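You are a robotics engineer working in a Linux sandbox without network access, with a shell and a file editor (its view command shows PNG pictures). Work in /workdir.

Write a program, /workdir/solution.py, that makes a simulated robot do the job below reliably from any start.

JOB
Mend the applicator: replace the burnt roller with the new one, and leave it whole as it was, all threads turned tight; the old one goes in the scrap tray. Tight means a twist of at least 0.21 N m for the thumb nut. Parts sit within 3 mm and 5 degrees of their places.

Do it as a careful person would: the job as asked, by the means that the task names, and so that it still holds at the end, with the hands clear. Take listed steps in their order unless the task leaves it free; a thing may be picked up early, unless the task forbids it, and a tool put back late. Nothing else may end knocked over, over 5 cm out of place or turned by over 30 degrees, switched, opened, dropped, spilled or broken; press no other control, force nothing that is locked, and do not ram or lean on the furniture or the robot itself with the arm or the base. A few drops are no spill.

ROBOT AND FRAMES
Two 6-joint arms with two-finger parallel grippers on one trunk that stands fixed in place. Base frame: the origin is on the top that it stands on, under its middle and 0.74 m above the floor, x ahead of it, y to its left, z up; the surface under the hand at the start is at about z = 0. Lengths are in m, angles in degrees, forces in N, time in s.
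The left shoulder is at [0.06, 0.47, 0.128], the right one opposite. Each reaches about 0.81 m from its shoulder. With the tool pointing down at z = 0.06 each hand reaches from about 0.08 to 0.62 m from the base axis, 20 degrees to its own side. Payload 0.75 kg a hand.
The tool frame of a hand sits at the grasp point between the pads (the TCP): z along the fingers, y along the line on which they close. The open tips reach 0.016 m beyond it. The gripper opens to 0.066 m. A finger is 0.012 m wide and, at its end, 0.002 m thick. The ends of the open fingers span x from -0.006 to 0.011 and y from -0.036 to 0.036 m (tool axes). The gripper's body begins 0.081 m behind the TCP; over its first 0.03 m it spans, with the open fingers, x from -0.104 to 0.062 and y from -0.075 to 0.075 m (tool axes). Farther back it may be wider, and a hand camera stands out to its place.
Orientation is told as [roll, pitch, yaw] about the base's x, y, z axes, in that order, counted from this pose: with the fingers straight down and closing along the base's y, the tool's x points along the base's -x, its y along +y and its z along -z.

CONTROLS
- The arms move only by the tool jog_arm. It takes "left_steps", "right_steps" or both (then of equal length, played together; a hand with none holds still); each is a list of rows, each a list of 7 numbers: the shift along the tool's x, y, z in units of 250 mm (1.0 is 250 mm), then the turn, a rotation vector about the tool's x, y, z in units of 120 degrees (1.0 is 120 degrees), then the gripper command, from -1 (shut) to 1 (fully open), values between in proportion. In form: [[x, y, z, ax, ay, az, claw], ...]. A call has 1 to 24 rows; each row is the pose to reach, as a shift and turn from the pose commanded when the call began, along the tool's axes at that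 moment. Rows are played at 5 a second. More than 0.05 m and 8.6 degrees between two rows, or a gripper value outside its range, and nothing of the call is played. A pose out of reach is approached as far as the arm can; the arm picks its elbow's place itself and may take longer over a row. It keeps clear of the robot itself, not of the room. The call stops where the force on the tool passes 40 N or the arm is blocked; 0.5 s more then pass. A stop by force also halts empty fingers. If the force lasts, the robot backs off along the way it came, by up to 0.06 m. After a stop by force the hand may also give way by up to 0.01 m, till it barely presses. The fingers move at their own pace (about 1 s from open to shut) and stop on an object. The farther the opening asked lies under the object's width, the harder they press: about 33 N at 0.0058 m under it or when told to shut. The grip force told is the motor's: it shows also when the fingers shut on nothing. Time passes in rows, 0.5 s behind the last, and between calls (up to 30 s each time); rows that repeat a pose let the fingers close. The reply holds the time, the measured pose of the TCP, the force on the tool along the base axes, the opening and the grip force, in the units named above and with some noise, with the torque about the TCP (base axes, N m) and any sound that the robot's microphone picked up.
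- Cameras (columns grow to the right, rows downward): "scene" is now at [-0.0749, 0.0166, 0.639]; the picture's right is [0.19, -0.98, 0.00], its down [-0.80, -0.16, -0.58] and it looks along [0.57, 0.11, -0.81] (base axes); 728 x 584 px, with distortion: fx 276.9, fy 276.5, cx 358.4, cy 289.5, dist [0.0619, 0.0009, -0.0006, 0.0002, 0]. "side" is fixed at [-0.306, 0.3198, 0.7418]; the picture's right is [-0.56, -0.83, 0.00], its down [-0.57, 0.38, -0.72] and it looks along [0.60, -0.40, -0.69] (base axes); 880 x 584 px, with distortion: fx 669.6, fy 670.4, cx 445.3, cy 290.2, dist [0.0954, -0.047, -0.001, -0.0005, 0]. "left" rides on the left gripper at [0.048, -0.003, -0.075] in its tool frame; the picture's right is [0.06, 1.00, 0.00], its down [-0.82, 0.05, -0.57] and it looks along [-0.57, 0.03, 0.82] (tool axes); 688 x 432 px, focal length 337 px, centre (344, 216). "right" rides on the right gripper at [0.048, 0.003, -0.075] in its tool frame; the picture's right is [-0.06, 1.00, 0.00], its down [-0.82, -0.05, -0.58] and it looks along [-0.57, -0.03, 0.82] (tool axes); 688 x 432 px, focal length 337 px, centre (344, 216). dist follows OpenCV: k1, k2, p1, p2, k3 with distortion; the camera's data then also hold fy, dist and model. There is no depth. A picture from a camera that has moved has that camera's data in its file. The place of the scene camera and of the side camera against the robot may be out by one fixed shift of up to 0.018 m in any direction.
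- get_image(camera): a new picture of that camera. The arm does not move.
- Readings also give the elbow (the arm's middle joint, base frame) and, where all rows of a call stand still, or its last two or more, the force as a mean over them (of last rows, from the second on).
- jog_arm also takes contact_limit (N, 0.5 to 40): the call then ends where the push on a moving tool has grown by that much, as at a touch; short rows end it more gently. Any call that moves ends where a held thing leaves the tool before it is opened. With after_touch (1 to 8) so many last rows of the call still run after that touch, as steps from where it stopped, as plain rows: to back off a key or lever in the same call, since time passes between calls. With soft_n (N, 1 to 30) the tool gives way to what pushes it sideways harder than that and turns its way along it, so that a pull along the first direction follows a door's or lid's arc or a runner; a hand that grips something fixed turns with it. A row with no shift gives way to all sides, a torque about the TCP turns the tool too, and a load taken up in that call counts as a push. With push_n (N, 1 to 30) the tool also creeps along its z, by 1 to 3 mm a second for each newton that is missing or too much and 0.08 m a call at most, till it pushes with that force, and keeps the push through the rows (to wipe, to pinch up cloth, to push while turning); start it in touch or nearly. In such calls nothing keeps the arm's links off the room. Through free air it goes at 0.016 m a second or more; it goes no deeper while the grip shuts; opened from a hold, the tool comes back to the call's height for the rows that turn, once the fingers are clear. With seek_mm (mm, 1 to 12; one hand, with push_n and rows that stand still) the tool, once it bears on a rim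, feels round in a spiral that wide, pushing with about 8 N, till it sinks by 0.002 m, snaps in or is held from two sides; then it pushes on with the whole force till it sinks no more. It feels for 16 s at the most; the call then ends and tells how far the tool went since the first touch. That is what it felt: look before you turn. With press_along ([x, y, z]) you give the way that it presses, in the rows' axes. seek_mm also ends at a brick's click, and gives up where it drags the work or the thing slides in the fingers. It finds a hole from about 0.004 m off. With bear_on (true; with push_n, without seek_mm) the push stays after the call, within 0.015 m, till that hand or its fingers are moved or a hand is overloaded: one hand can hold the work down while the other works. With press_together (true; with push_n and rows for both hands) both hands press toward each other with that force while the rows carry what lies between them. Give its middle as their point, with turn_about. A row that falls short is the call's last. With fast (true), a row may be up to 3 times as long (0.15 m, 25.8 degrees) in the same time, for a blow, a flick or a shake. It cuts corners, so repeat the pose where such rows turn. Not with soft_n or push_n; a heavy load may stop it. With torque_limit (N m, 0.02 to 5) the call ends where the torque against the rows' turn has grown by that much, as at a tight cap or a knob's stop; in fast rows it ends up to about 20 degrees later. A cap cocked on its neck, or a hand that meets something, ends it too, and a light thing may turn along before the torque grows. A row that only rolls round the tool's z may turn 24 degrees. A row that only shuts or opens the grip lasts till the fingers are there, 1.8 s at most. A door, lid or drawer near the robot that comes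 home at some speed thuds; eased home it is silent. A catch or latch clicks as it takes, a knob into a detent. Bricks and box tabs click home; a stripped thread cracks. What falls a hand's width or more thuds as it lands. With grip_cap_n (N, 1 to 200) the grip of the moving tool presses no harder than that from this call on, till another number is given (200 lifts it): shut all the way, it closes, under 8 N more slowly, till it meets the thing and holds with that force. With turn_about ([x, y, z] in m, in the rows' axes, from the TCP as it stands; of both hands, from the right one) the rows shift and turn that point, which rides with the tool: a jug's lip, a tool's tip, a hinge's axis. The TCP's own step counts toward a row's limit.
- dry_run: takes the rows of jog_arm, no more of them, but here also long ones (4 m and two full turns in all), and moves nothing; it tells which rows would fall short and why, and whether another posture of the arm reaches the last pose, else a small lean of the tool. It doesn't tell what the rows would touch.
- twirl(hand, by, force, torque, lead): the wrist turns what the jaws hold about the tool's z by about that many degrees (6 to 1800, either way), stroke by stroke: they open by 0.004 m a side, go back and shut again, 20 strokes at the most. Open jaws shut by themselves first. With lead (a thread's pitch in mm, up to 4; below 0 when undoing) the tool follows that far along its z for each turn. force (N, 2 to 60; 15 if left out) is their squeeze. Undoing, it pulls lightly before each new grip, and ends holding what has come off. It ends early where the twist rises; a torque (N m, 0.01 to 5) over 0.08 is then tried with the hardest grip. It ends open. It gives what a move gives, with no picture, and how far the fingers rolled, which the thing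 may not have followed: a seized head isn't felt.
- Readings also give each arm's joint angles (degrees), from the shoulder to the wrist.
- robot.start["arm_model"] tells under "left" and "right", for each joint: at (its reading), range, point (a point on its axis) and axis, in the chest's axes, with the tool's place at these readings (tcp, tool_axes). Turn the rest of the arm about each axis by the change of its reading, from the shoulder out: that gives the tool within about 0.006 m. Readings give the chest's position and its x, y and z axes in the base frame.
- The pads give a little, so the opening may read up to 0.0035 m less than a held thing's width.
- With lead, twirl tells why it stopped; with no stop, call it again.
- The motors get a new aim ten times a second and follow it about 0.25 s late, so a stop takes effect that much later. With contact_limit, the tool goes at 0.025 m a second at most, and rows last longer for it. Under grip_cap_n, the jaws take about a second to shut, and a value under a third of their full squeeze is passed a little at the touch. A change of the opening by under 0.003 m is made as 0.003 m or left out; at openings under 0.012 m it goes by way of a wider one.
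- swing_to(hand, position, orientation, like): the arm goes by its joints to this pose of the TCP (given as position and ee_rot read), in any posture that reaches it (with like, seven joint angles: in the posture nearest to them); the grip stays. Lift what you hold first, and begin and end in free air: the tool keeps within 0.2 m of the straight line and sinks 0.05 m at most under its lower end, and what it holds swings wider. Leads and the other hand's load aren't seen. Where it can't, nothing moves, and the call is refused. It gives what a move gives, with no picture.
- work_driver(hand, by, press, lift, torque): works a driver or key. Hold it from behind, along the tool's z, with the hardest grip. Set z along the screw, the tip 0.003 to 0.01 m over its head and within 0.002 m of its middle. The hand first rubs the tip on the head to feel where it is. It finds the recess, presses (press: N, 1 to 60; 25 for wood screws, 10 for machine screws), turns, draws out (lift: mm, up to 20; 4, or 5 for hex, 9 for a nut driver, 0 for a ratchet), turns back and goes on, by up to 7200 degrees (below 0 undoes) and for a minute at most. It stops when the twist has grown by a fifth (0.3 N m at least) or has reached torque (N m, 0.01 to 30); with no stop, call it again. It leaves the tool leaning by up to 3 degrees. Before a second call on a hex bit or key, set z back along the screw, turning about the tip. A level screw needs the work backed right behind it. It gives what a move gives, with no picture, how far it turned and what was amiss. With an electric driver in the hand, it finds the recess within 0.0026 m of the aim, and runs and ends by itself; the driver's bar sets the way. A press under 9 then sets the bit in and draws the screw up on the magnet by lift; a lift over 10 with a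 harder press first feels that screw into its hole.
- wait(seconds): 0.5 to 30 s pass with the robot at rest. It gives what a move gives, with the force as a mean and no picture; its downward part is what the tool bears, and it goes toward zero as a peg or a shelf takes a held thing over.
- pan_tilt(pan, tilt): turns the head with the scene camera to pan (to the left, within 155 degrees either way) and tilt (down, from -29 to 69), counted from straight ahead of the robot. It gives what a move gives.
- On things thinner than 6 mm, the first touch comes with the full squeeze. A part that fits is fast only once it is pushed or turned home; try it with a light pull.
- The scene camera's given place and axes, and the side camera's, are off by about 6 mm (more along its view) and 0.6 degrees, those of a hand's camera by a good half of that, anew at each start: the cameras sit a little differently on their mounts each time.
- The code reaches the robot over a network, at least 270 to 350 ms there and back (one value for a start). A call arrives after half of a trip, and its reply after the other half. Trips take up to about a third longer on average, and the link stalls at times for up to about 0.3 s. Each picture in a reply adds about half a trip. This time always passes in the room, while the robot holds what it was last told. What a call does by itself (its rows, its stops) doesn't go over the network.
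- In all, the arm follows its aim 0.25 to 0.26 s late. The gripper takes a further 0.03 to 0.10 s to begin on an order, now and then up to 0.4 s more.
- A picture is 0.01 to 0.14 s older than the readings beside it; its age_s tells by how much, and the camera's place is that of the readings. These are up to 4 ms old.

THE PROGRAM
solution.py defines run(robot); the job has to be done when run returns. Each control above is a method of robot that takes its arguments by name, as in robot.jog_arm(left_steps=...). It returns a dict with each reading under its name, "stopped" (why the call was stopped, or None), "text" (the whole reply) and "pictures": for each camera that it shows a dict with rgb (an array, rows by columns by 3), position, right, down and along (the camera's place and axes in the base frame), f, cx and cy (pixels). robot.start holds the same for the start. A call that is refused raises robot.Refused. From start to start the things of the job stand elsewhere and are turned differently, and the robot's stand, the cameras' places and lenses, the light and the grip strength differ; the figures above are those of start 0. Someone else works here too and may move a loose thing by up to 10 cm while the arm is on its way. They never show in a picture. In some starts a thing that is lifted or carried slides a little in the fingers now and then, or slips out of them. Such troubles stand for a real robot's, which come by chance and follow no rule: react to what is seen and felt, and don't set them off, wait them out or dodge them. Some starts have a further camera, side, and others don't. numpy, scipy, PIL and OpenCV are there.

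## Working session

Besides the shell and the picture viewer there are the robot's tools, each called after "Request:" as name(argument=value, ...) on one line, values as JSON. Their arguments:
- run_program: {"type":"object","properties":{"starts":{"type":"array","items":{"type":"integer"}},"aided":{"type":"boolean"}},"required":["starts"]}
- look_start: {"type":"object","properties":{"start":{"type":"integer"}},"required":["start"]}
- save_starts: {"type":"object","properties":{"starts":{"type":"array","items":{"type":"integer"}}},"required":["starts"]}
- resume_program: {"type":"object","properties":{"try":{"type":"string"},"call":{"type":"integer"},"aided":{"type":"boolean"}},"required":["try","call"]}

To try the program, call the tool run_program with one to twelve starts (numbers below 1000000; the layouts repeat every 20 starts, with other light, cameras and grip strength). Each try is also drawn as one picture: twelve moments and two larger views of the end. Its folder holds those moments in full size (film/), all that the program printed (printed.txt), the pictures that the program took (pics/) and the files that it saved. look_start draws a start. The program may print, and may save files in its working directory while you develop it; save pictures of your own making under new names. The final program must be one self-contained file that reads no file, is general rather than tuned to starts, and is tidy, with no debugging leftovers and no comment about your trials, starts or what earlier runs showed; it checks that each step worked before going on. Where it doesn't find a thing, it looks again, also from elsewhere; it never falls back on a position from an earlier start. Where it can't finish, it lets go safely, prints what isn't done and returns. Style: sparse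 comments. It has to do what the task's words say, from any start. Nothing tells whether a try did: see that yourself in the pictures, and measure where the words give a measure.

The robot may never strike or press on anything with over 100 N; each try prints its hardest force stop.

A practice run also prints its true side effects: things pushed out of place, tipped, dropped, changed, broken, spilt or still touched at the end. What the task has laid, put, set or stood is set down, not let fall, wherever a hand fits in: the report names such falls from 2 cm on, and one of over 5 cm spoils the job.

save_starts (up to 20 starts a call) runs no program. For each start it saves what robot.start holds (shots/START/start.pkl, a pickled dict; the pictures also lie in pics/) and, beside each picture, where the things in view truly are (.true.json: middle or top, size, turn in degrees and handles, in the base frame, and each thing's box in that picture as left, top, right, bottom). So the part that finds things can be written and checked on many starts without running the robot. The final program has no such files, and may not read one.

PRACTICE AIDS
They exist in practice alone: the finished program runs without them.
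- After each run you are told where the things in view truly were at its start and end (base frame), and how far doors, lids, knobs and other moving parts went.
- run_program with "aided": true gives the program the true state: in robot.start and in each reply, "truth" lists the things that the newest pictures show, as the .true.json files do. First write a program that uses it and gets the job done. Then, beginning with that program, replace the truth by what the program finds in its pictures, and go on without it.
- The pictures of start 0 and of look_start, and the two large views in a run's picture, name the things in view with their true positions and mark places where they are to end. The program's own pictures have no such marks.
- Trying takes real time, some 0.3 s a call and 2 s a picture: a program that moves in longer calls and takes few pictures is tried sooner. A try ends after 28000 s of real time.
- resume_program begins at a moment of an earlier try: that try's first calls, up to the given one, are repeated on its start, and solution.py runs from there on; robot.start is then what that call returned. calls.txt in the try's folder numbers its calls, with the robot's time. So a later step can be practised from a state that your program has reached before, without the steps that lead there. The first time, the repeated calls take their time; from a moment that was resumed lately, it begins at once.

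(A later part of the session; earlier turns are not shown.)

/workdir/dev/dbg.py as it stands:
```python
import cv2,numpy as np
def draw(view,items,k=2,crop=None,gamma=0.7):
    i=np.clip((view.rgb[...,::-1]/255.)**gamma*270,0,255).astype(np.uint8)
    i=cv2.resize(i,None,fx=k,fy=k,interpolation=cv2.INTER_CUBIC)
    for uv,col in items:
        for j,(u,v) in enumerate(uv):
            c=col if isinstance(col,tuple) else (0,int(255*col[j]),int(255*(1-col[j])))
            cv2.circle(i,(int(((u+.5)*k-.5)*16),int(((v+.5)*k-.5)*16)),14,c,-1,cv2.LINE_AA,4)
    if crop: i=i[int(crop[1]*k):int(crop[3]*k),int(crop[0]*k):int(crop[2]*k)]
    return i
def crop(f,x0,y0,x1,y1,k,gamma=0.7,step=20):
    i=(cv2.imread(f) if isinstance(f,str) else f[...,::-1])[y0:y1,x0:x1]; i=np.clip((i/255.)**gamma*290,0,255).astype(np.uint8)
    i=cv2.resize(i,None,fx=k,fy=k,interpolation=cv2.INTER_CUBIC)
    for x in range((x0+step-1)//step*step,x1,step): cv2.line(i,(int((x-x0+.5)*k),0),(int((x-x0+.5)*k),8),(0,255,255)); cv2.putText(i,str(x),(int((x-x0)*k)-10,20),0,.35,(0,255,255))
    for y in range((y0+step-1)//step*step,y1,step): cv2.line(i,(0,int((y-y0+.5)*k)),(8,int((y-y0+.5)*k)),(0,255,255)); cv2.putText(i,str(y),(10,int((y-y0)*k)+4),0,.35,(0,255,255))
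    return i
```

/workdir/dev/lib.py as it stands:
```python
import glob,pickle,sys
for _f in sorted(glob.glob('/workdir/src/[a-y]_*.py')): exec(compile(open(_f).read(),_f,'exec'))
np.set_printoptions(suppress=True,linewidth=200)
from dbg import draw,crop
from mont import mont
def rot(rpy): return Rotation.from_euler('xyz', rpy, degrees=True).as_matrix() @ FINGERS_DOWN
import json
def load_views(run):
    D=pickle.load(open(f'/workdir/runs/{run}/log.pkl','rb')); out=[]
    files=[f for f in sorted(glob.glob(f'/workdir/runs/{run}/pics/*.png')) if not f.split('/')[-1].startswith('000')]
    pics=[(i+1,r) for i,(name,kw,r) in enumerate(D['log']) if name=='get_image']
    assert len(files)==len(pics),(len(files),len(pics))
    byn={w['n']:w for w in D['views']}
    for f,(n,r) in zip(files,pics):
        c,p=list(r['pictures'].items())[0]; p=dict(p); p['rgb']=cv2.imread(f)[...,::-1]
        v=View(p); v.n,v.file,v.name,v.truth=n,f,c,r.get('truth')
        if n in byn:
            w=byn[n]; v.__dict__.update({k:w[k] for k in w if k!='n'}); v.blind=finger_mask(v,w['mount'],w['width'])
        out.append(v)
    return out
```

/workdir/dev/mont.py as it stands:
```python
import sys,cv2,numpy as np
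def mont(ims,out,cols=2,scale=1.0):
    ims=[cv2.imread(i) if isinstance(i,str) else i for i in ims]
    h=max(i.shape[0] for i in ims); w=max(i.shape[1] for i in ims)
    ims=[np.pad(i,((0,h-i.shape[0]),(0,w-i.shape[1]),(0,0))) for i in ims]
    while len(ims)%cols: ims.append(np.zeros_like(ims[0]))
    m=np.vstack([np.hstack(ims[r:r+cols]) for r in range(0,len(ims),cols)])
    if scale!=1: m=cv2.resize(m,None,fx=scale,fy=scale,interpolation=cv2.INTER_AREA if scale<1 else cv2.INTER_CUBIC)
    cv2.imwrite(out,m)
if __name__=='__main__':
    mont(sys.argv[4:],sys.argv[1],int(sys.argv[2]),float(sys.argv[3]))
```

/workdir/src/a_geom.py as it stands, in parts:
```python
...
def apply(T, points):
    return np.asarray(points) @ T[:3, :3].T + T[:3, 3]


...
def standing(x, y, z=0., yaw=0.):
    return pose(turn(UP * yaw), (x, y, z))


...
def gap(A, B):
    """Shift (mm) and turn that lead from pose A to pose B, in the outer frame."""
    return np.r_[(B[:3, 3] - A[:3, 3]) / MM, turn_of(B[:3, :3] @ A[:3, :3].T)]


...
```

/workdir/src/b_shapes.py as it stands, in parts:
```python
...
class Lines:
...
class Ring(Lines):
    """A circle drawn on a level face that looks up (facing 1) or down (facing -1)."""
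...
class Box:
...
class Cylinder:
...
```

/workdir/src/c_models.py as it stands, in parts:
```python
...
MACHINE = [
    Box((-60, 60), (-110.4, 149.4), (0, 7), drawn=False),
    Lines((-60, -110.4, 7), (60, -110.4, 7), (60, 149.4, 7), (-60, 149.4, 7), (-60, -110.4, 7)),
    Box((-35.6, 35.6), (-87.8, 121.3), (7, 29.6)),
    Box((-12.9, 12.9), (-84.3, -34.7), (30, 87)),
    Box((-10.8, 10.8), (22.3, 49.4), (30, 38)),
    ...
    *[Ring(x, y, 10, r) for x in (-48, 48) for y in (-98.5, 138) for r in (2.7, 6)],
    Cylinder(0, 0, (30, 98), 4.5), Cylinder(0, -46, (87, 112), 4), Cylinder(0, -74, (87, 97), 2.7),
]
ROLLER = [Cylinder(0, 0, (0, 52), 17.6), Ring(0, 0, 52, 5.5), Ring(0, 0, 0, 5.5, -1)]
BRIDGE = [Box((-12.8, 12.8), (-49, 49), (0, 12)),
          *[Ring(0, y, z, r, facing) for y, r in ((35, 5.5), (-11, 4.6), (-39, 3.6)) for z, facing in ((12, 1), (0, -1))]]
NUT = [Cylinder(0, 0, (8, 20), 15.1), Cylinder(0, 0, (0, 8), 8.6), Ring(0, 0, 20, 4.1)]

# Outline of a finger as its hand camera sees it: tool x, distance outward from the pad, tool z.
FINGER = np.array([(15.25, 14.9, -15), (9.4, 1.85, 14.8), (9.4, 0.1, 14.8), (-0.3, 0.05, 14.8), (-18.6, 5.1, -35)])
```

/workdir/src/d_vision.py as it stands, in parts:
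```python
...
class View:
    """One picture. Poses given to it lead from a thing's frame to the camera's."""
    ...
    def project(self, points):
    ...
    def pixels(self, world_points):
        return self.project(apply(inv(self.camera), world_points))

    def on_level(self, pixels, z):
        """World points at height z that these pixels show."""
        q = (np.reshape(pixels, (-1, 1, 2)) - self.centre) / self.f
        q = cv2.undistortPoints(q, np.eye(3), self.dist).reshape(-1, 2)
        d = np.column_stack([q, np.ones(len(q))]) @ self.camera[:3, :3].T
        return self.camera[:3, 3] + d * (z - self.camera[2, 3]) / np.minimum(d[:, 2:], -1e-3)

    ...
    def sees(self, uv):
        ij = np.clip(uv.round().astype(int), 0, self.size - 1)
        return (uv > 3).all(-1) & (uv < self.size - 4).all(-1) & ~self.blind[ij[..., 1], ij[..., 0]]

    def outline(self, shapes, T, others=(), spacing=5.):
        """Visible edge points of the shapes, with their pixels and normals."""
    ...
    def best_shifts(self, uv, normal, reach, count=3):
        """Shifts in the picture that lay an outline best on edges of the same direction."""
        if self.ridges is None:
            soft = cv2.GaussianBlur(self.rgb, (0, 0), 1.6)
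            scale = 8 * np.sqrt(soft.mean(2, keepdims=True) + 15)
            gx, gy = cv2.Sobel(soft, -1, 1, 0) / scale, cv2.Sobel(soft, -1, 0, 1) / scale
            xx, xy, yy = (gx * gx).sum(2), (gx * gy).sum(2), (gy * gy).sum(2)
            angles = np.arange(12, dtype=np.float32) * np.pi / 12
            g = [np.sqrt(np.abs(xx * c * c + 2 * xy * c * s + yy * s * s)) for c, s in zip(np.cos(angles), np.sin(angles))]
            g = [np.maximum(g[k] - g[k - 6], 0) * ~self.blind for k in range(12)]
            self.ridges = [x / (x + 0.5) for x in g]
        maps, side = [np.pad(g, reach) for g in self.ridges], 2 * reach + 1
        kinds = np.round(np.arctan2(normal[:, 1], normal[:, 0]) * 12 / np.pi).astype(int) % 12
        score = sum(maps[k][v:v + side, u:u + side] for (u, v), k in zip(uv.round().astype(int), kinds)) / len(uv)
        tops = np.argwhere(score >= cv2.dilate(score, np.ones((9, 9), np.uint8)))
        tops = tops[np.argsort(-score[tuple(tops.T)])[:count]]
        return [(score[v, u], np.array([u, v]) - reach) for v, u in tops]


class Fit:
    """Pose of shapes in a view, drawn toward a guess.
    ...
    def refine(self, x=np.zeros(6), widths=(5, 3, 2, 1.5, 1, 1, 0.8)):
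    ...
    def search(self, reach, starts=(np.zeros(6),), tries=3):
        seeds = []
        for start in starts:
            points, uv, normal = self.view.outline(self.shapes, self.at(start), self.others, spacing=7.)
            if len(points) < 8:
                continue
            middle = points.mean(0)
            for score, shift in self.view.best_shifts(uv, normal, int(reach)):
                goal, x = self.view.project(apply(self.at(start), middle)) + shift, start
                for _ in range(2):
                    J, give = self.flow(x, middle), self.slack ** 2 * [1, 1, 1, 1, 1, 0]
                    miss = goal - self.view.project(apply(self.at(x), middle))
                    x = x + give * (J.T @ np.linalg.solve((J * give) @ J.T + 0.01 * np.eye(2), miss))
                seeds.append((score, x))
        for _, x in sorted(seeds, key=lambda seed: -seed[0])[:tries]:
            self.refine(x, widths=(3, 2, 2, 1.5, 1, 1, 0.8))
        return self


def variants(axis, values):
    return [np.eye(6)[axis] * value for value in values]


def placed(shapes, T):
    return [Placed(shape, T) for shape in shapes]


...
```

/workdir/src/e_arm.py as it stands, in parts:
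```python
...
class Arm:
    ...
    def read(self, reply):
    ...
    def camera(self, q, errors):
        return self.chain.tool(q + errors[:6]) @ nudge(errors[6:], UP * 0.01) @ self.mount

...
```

View /workdir/dev/m.png

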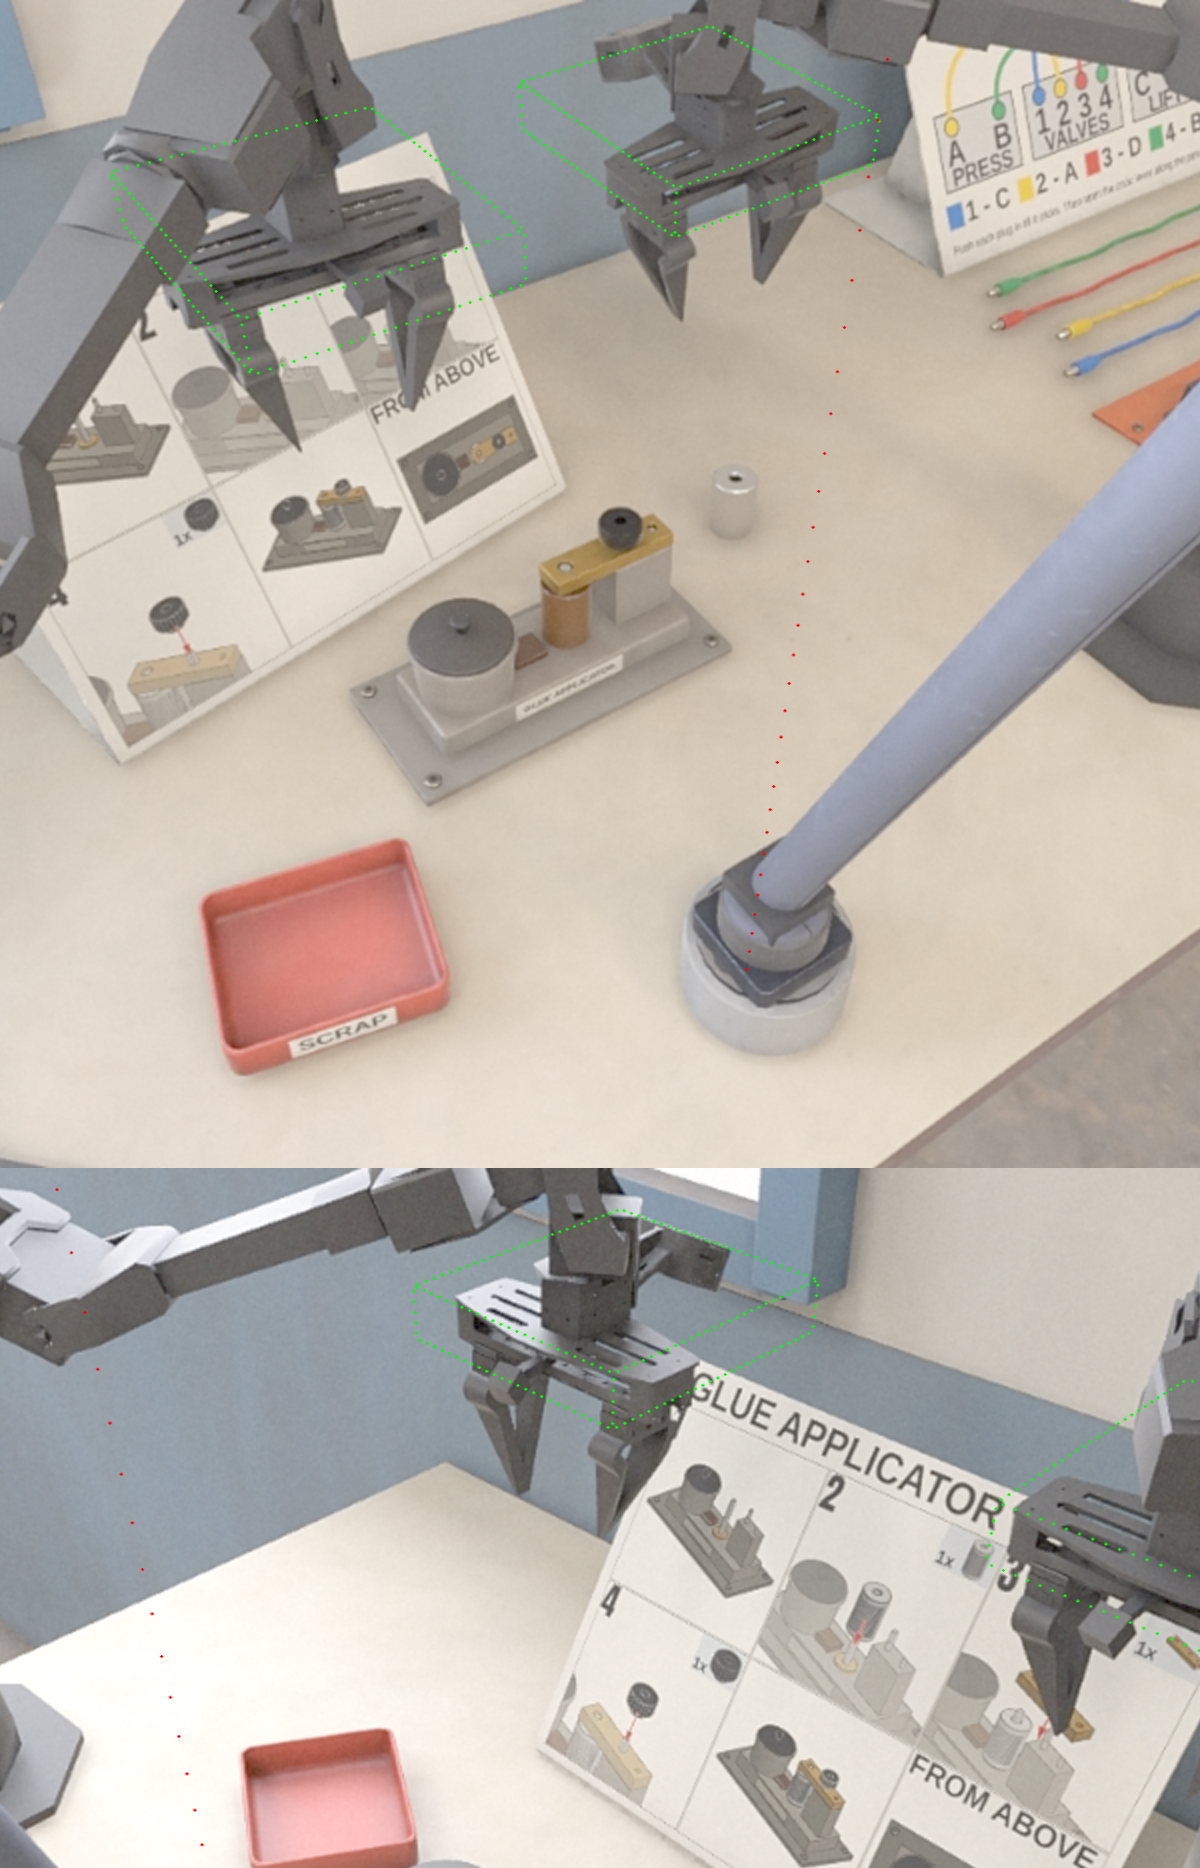

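```bash
cd /workdir && python3 - <<'EOF'
s=open('src/d_vision.py').read()
s=s.replace("""            self.ridges = [x / (x + 0.5) for x in g]
        maps, side = [np.pad(g, reach) for g in self.ridges], 2 * reach + 1
        kinds = np.round(np.arctan2(normal[:, 1], normal[:, 0]) * 12 / np.pi).astype(int) % 12
        score = sum(maps[k][v:v + side, u:u + side] for (u, v), k in zip(uv.round().astype(int), kinds)) / len(uv)
""","""            self.ridges = [np.pad(x / (x + 0.5), 80) for x in g]
        reach = int(min(reach, 80))
        side, corners = 2 * reach + 1, uv.round().astype(int) + 80 - reach
        kinds = np.round(np.arctan2(normal[:, 1], normal[:, 0]) * 12 / np.pi).astype(int) % 12
        score = sum(self.ridges[k][v:v + side, u:u + side] for (u, v), k in zip(corners, kinds)) / len(uv)
""").replace("best_shifts(uv, normal, int(reach))","best_shifts(uv, normal, reach)")
s=s.replace("""def variants(""",'''def sightings(view, shapes, lie, spots, yaws, spread, count=6):
    """Likely places of a thing that lies level (lie is its pose over a spot), within spread of the spots."""
    back, found = inv(view.camera), []
    for x, y in spots:
        foot = np.array([x, y, lie[2, 3]])
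        seen = apply(back, foot)
        if seen[2] < 0.05 or not view.sees(view.project(seen)):
            continue
        for yaw in yaws:
            points, uv, normal = view.outline(shapes, back @ standing(x, y, 0, yaw) @ lie, spacing=4.)
            if len(points) < 10:
                continue
            middle = apply(standing(x, y, 0, yaw) @ lie, points.mean(0))
            for score, shift in view.best_shifts(uv, normal, spread * view.f[0] / seen[2] + 2, 2):
                step = view.on_level(view.pixels(middle) + shift, middle[2])[0] - middle
                if norm(step) < 2 * spread:
                    found.append((score * len(points) / (len(points) + 8), standing(x + step[0], y + step[1], 0, yaw) @ lie))
    best = []
    for score, T in sorted(found, key=lambda item: -item[0]):
        if len(best) < count and all(norm(gap(T, other) * [1, 1, 1, 0, 0, 0.6]) > 15 for _, other in best):
            best.append((score, T))
    return best


def variants(''')
open('src/d_vision.py','w').write(s)
s=open('src/c_models.py').read()
s=s.replace("Box((-12.9, 12.9), (-84.3, -34.7), (30, 87))","Box((-13.3, 13.3), (-84, -34.5), (30, 87))")
s=s.replace("    Cylinder(0, 0, (30, 98), 4.5), Cylinder(0, -46, (87, 112), 4), Cylinder(0, -74, (87, 97), 2.7),","""    Cylinder(0, 0, (34, 95), 5), Ring(0, 0, 98, 3.65), Ring(0, 0, 34, 12),
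    Cylinder(0, -46, (87, 110), 3.7), Ring(0, -46, 113, 3),
    Cylinder(0, -74, (87, 94), 3), Ring(0, -74, 97, 2),""")
s=s.replace("Ring(0, 0, 52, 5.5), Ring(0, 0, 0, 5.5, -1)","Ring(0, 0, 52, 5.9), Ring(0, 0, 0, 5.9, -1)")
s=s.replace("\n# Outline of a finger","""TRAY = [Lines(*[(x * 65, y * 55, 30) for x, y in ((-1, -1), (1, -1), (1, 1), (-1, 1), (-1, -1))]),
        Box((-65, 65), (-55, 55), (0, 30))]

# Outline of a finger""")
open('src/c_models.py','w').write(s)
EOF
cd dev; cat >> lib.py <<'EOF'
def true_things(s,cam='scene'):
    t=json.load(open(glob.glob(f'/workdir/shots/{s}/pics/*{cam}*.true.json')[0]))['things']
    return {x['name']:x for x in t if 'centre' in x}
WHOLE=MACHINE+placed(ROLLER,standing(0,0,.034))+placed(BRIDGE,standing(0,-.035,.087))+placed(NUT,standing(0,-.046,.099))
EOF
cat > t_scene.py <<'EOF'
from lib import *
import time
grid=lambda d:[(x,y) for x in np.arange(0,.56,d) for y in np.arange(-.45,.46,d)]
for s in range(0,20):
    st=pickle.load(open(f'../shots/{s}/start.pkl','rb')); v=View(st['pictures']['scene']); tr=true_things(s); line='%2d '%s
    for name,shapes,yaws,d in (('burnt roller',WHOLE,range(-30,31,10),.1),('scrap tray',TRAY,range(0,180,12),.1),('new roller',ROLLER,[0],.06)):
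        t=time.time(); c=sightings(v,shapes,np.eye(4),grid(d),yaws,d*.6); t=time.time()-t
        out=[]
        for sc,T in c[:4]:
            f=Fit(v,shapes,inv(v.camera)@T,(10,10,3,.5,.5,6)).refine(widths=(3,2,1.5,1,1)); T=v.camera@f.T
            e=norm(T[:2,3]-tr[name]['centre'][:2])*1e3; out.append('%.2f/%.2f@%d'%(sc,f.quality,e))
        line+=' | %.1fs '%t+' '.join(out)
    print(line)
EOF
python3 t_scene.py
```

```text
 0  | 2.9s 0.42/0.58@7 0.31/0.29@207 0.29/0.30@190 0.28/0.33@321 | 1.1s 0.58/0.64@9 0.56/0.52@429 0.49/0.48@15 0.49/0.53@464 | 0.1s 0.43/0.40@438 0.43/0.35@451 0.40/0.41@135 0.39/0.33@438
 1  | 3.0s 0.48/0.63@19 0.30/0.33@285 0.30/0.34@18 0.30/0.25@257 | 1.1s 0.62/0.74@21 0.51/0.60@34 0.51/0.38@563 0.47/0.43@594 | 0.1s 0.46/0.30@279 0.44/0.43@166 0.43/0.70@19 0.43/0.42@251
 2  | 2.8s 0.42/0.60@14 0.33/0.35@244 0.32/0.30@257 0.30/0.24@237 | 1.0s 0.64/0.81@15 0.54/0.66@421 0.52/0.58@415 0.50/0.66@468 | 0.1s 0.45/0.50@236 0.41/0.62@9 0.40/0.34@558 0.37/0.38@598
 3  | 3.1s 0.43/0.61@17 0.28/0.25@219 0.28/0.22@246 0.28/0.24@253 | 1.2s 0.64/0.55@18 0.57/0.54@424 0.55/0.44@23 0.53/0.57@444 | 0.1s 0.42/0.35@342 0.42/0.57@22 0.41/0.38@331 0.41/0.33@252
 4  | 3.0s 0.43/0.59@13 0.30/0.32@274 0.30/0.31@20 0.29/0.27@297 | 1.2s 0.69/0.63@11 0.54/0.57@24 0.52/0.48@559 0.51/0.52@583 | 0.1s 0.41/0.42@115 0.41/0.43@332 0.41/0.60@14 0.40/0.39@257
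 5  | 2.8s 0.41/0.55@24 0.29/0.26@280 0.28/0.42@21 0.28/0.33@263 | 1.0s 0.61/0.62@27 0.53/0.63@28 0.52/0.56@37 0.50/0.54@452 | 0.1s 0.45/0.35@338 0.42/0.37@400 0.41/0.55@375 0.41/0.33@618
 6  | 2.8s 0.38/0.53@15 0.33/0.29@164 0.32/0.32@152 0.30/0.25@129 | 1.1s 0.54/0.70@402 0.54/0.70@15 0.54/0.64@422 0.51/0.60@363 | 0.2s 0.45/0.18@405 0.43/0.37@398 0.42/0.39@317 0.40/0.45@362
 7  | 3.0s 0.42/0.63@16 0.30/0.27@304 0.30/0.32@407 0.29/0.30@376 | 1.2s 0.66/0.60@18 0.49/0.49@28 0.47/0.58@567 0.45/0.42@619 | 0.1s 0.42/0.39@278 0.41/0.43@151 0.41/0.54@154 0.40/0.45@320
 8  | 3.2s 0.47/0.63@24 0.28/0.30@289 0.28/0.30@34 0.28/0.24@297 | 1.3s 0.63/0.75@26 0.55/0.69@25 0.52/0.53@17 0.47/0.42@17 | 0.2s 0.42/0.47@181 0.41/0.52@24 0.40/0.34@453 0.40/0.59@232
 9  | 3.2s 0.45/0.63@12 0.31/0.25@237 0.29/0.32@255 0.29/0.28@265 | 1.3s 0.66/0.72@9 0.57/0.58@321 0.54/0.39@18 0.51/0.62@368 | 0.1s 0.54/0.80@11 0.43/0.47@180 0.42/0.50@367 0.41/0.36@198
10  | 2.8s 0.43/0.59@8 0.32/0.30@257 0.31/0.30@255 0.31/0.33@306 | 1.1s 0.60/0.60@10 0.55/0.61@483 0.55/0.72@470 0.53/0.53@21 | 0.1s 0.46/0.36@426 0.46/0.70@9 0.42/0.52@443 0.42/0.47@222
11  | 2.8s 0.42/0.57@10 0.32/0.33@188 0.31/0.30@199 0.30/0.28@183 | 1.1s 0.58/0.67@396 0.56/0.70@12 0.54/0.55@420 0.49/0.49@26 | 0.1s 0.45/0.42@420 0.44/0.39@395 0.42/0.40@150 0.41/0.38@443
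12  | 2.8s 0.44/0.57@15 0.34/0.27@203 0.31/0.28@213 0.30/0.23@186 | 1.0s 0.58/0.62@23 0.56/0.58@391 0.52/0.63@32 0.50/0.50@420 | 0.1s 0.45/0.55@164 0.43/0.36@432 0.43/0.44@193 0.40/0.47@412
13  | 2.8s 0.45/0.62@16 0.30/0.35@25 0.30/0.33@338 0.29/0.24@307 | 1.1s 0.62/0.81@17 0.55/0.52@7 0.54/0.54@9 0.53/0.45@585 | 0.1s 0.45/0.36@493 0.45/0.62@17 0.43/0.47@529 0.43/0.48@307
14  | 2.8s 0.44/0.58@9 0.33/0.31@190 0.31/0.25@187 0.30/0.29@164 | 1.1s 0.60/0.60@13 0.53/0.52@434 0.52/0.62@21 0.50/0.48@457 | 0.1s 0.44/0.45@147 0.44/0.36@409 0.43/0.34@405 0.40/0.37@333
15  | 3.1s 0.42/0.57@25 0.30/0.28@233 0.30/0.24@210 0.29/0.25@243 | 1.3s 0.57/0.71@25 0.53/0.48@349 0.53/0.52@37 0.47/0.45@37 | 0.2s 0.41/0.53@24 0.41/0.32@579 0.41/0.45@256 0.40/0.57@639
16  | 3.2s 0.44/0.59@23 0.31/0.26@169 0.31/0.28@191 0.29/0.24@189 | 1.4s 0.59/0.57@25 0.53/0.53@39 0.51/0.63@426 0.51/0.35@384 | 0.2s 0.43/0.53@534 0.42/0.46@146 0.40/0.48@133 0.39/0.54@236
17  | 2.9s 0.37/0.51@24 0.27/0.27@285 0.27/0.25@546 0.27/0.29@250 | 1.0s 0.57/0.70@27 0.54/0.69@26 0.52/0.51@41 0.46/0.58@29 | 0.2s 0.45/0.24@133 0.39/0.41@148 0.38/0.38@189 0.37/0.63@27
18  | 3.2s 0.43/0.52@18 0.32/0.24@198 0.32/0.31@202 0.30/0.28@196 | 1.3s 0.63/0.52@16 0.56/0.51@357 0.48/0.42@369 0.48/0.53@396 | 0.1s 0.41/0.40@221 0.39/0.38@550 0.38/0.51@25 0.37/0.46@243
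19  | 3.2s 0.44/0.59@18 0.31/0.35@264 0.30/0.31@267 0.30/0.30@318 | 1.2s 0.60/0.62@20 0.55/0.57@438 0.54/0.53@330 0.50/0.52@26 | 0.2s 0.41/0.45@117 0.39/0.46@221 0.37/0.38@402 0.37/0.18@391
```

```bash
cd /workdir && ls -la . src dev && cat src/a_geom.py src/b_shapes.py src/c_models.py
```

```text
.:
total 64
drwxr-xr-x  8 agent agent  4096 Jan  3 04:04 .
drwxr-xr-x 22 root  root   4096 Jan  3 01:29 ..
drwxr-xr-x  2 agent agent  4096 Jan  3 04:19 dev
drwxr-xr-x  2 agent agent  4096 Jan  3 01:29 pics
drwxr-xr-x 25 agent agent  4096 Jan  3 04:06 runs
drwxr-xr-x 22 agent agent  4096 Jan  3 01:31 shots
-rw-r--r--  1 agent agent 31663 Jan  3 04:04 solution.py
drwxr-xr-x  2 agent agent  4096 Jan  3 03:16 src
drwxr-xr-x  3 agent agent  4096 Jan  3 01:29 start0

dev:
total 359904
drwxr-xr-x 2 agent agent      4096 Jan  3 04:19 .
drwxr-xr-x 8 agent agent      4096 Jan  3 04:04 ..
-rw-r--r-- 1 agent agent      1270 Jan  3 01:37 Ts.pkl
-rw-r--r-- 1 agent agent      4315 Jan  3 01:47 ba.py
-rw-r--r-- 1 agent agent       499 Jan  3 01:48 ba1.py
-rw-r--r-- 1 agent agent      1033 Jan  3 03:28 band.py
-rw-r--r-- 1 agent agent      1889 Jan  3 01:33 base0.py
-rwxr-xr-x 1 agent agent       190 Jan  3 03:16 build.sh
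-rw-r--r-- 1 agent agent      1157 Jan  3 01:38 dbg.py
-rw-r--r-- 1 agent agent      3154 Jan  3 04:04 exp1.py
-rw-r--r-- 1 agent agent       850 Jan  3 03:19 exp2.py
-rw-r--r-- 1 agent agent       839 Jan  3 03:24 exp3.py
-rw-r--r-- 1 agent agent     22276 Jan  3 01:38 fing.pkl
-rw-r--r-- 1 agent agent      2585 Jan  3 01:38 fing.py
-rw-r--r-- 1 agent agent      3997 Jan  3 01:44 fing2.pkl
-rw-r--r-- 1 agent agent      3571 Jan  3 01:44 fing2.py
-rw-r--r-- 1 agent agent      1120 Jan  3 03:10 fr.py
-rw-r--r-- 1 agent agent      2887 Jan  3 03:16 harness.py
-rw-r--r-- 1 agent agent      1329 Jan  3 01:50 jo.py
-rw-r--r-- 1 agent agent      2217 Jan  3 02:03 kin.py
-rw-r--r-- 1 agent agent      1370 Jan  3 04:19 lib.py
-rw-r--r-- 1 agent agent   2414114 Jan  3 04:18 m.png
-rw-r--r-- 1 agent agent   4578266 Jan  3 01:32 m0.png
-rw-r--r-- 1 agent agent   4520761 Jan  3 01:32 m1.png
-rw-r--r-- 1 agent agent       641 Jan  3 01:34 mont.py
-rw-r--r-- 1 agent agent       220 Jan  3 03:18 mv.py
-rw-r--r-- 1 agent agent      8957 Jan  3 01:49 par.pkl
-rw-r--r-- 1 agent agent      1799 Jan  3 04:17 scan.py
-rw-r--r-- 1 agent agent       693 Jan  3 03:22 st.py
-rw-r--r-- 1 agent agent       276 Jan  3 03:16 t_ik.py
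-rw-r--r-- 1 agent agent       624 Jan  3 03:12 t_mount.py
-rw-r--r-- 1 agent agent       799 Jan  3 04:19 t_scene.py
-rw-r--r-- 1 agent agent 356854502 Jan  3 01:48 views.pkl
-rw-r--r-- 1 agent agent     10985 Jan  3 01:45 vis0.py

src:
total 44
drwxr-xr-x 2 agent agent  4096 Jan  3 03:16 .
drwxr-xr-x 8 agent agent  4096 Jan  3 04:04 ..
-rw-r--r-- 1 agent agent  1904 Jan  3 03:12 a_geom.py
-rw-r--r-- 1 agent agent  3653 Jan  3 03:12 b_shapes.py
-rw-r--r-- 1 agent agent  1585 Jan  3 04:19 c_models.py
-rw-r--r-- 1 agent agent 11116 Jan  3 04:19 d_vision.py
-rw-r--r-- 1 agent agent  8882 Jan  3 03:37 e_arm.py
"""Replace the burnt roller of the glue applicator.

The head camera finds things roughly. The hand cameras fit outline models to the applicator and its parts,
which also calibrates each arm. Shapes are given in mm, poses in m, angles in degrees.
"""
import cv2
import numpy as np
from numpy.linalg import inv, norm
from scipy.spatial.transform import Rotation

MM = 1e-3
UP = np.array([0., 0., 1.])
FINGERS_DOWN = np.diag([-1., 1., -1.])


class Trouble(Exception):
    """A step that cannot be finished."""


# ---------------------------------------------------------------- poses

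def pose(R=None, p=(0, 0, 0)):
    T = np.eye(4)
    if R is not None:
        T[:3, :3] = R
    T[:3, 3] = p
    return T


def turn(vector):
    return Rotation.from_rotvec(vector, degrees=True).as_matrix()


def turn_of(R):
    return Rotation.from_matrix(R[:3, :3]).as_rotvec(degrees=True)


def apply(T, points):
    return np.asarray(points) @ T[:3, :3].T + T[:3, 3]


def unit(v):
    return v / np.maximum(norm(v, axis=-1, keepdims=True), 1e-12)


def standing(x, y, z=0., yaw=0.):
    return pose(turn(UP * yaw), (x, y, z))


def raised(T, height):
    return pose(None, UP * height) @ T


def yaw_of(T):
    return np.degrees(np.arctan2(T[1, 0], T[0, 0]))


def lean_of(T):
    return np.degrees(np.arccos(np.clip(T[2, 2], -1, 1)))


def wrap(angle, period=360):
    return (angle + period / 2) % period - period / 2


def gap(A, B):
    """Shift (mm) and turn that lead from pose A to pose B, in the outer frame."""
    return np.r_[(B[:3, 3] - A[:3, 3]) / MM, turn_of(B[:3, :3] @ A[:3, :3].T)]


def between(A, B, share):
    d = gap(A, B) * share
    return pose(turn(d[3:]) @ A[:3, :3], A[:3, 3] + d[:3] * MM)


def nudge(x, pivot):
    R = turn(x[3:])
    return pose(R, x[:3] * MM + pivot - R @ pivot)


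def squared_up(columns):
    u, _, vt = np.linalg.svd(np.column_stack(columns))
    return u @ vt


# ---------------------------------------------------------------- shapes

def segment(p, q, step):
    n = int(max(2, norm(q - p) / step))
    return p + (np.arange(n) + 0.5)[:, None] / n * (q - p), np.tile(unit(q - p), (n, 1))


class Lines:
    def __init__(self, *corners):
        self.corners = np.array(corners, float) * MM

    def edges(self, eye, step):
        return [segment(p, q, step) for p, q in zip(self.corners, self.corners[1:])]

    def hides(self, points, eye):
        return np.zeros(len(points), bool)


class Ring(Lines):
    """A circle drawn on a level face that looks up (facing 1) or down (facing -1)."""

    def __init__(self, x, y, z, r, facing=1):
        self.middle, self.r, self.facing = np.array([x, y, z]) * MM, r * MM, facing

    def edges(self, eye, step):
        if (eye[2] - self.middle[2]) * self.facing < 0:
            return []
        a = np.linspace(0, 2 * np.pi, int(max(10, 2 * np.pi * self.r / step)), endpoint=False)
        out = np.column_stack([np.cos(a), np.sin(a), 0 * a])
        return [(self.middle + self.r * out, np.cross(UP, out))]


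class Box:
    def __init__(self, x, y, z, drawn=True):
        self.lo, self.hi = np.array([x, y, z], float).T * MM
        self.drawn = drawn

    def edges(self, eye, step):
        ends, facing = np.array([self.lo, self.hi]), np.array([eye < self.lo, eye > self.hi])
        found = []
        for a, b in ((0, 1), (1, 2), (2, 0)) if self.drawn else ():
            for i, j in ((0, 0), (0, 1), (1, 0), (1, 1)):
                if facing[i, a] or facing[j, b]:
                    line = ends.copy()
                    line[:, a], line[:, b] = ends[i, a], ends[j, b]
                    found.append(segment(*line, step))
        return found

    def hides(self, points, eye):
        d = eye - points + 1e-12
        a, b = (self.lo + 2e-4 - points) / d, (self.hi - 2e-4 - points) / d
        near, far = np.minimum(a, b).max(1), np.maximum(a, b).min(1)
        return (near < far) & (far > 0) & (near < 1)

    def distance(self, points):
        d = np.maximum(self.lo - points, points - self.hi)
        return norm(np.maximum(d, 0), axis=1) + np.minimum(d.max(1), 0)


class Cylinder:
    def __init__(self, x, y, z, r, drawn=True):
        self.xy, self.z, self.r = np.array([x, y]) * MM, np.array(z) * MM, r * MM
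        self.rims = [Ring(x, y, level, r, facing=0) for level in z]
        self.drawn = drawn

    def edges(self, eye, step):
        if not self.drawn:
            return []
        found = [edge for rim in self.rims for edge in rim.edges(eye, step)]
        d = eye[:2] - self.xy
        if norm(d) > 1.05 * self.r:
            for a in np.arctan2(d[1], d[0]) + np.array([-1, 1]) * np.arccos(self.r / norm(d)):
                xy = self.xy + self.r * np.array([np.cos(a), np.sin(a)])
                found.append(segment(np.r_[xy, self.z[0]], np.r_[xy, self.z[1]], step))
        return found

    def hides(self, points, eye):
        d = eye - points + 1e-12
        a, b = (self.z[0] + 1e-4 - points[:, 2]) / d[:, 2], (self.z[1] - 1e-4 - points[:, 2]) / d[:, 2]
        near, far = np.maximum(np.minimum(a, b), 0), np.minimum(np.maximum(a, b), 1)
        o, d = points[:, :2] - self.xy, d[:, :2]
        t = np.clip(-(o * d).sum(1) / (d * d).sum(1), near, far)
        return (near < far) & (norm(o + t[:, None] * d, axis=1) < self.r - 1e-4)

    def distance(self, points):
        d = np.column_stack([norm(points[:, :2] - self.xy, axis=1) - self.r,
                             np.maximum(self.z[0] - points[:, 2], points[:, 2] - self.z[1])])
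        return norm(np.maximum(d, 0), axis=1) + np.minimum(d.max(1), 0)


# The applicator's frame: on the table under the roller's shaft, y toward the glue pot.
MACHINE = [
    Box((-60, 60), (-110.4, 149.4), (0, 7), drawn=False),
    Lines((-60, -110.4, 7), (60, -110.4, 7), (60, 149.4, 7), (-60, 149.4, 7), (-60, -110.4, 7)),
    Box((-35.6, 35.6), (-87.8, 121.3), (7, 29.6)),
    Box((-13.3, 13.3), (-84, -34.5), (30, 87)),
    Box((-10.8, 10.8), (22.3, 49.4), (30, 38)),
    Cylinder(0, 84.2, (30, 74), 32.9),
    Cylinder(0, 84.2, (74, 76.5), 35.8, drawn=False), Ring(0, 84.2, 76.8, 36.1),
    Cylinder(0, 84.2, (77, 91.7), 5.7, drawn=False), Ring(0, 84.2, 91.7, 5.9),
    *[Ring(x, y, 10, r) for x in (-48, 48) for y in (-98.5, 138) for r in (2.7, 6)],
    Cylinder(0, 0, (34, 95), 5), Ring(0, 0, 98, 3.65), Ring(0, 0, 34, 12),
    Cylinder(0, -46, (87, 110), 3.7), Ring(0, -46, 113, 3),
    Cylinder(0, -74, (87, 94), 3), Ring(0, -74, 97, 2),
]
ROLLER = [Cylinder(0, 0, (0, 52), 17.6), Ring(0, 0, 52, 5.9), Ring(0, 0, 0, 5.9, -1)]
BRIDGE = [Box((-12.8, 12.8), (-49, 49), (0, 12)),
          *[Ring(0, y, z, r, facing) for y, r in ((35, 5.5), (-11, 4.6), (-39, 3.6)) for z, facing in ((12, 1), (0, -1))]]
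NUT = [Cylinder(0, 0, (8, 20), 15.1), Cylinder(0, 0, (0, 8), 8.6), Ring(0, 0, 20, 4.1)]
TRAY = [Lines(*[(x * 65, y * 55, 30) for x, y in ((-1, -1), (1, -1), (1, 1), (-1, 1), (-1, -1))]),
        Box((-65, 65), (-55, 55), (0, 30))]

# Outline of a finger as its hand camera sees it: tool x, distance outward from the pad, tool z.
FINGER = np.array([(15.25, 14.9, -15), (9.4, 1.85, 14.8), (9.4, 0.1, 14.8), (-0.3, 0.05, 14.8), (-18.6, 5.1, -35)])
```

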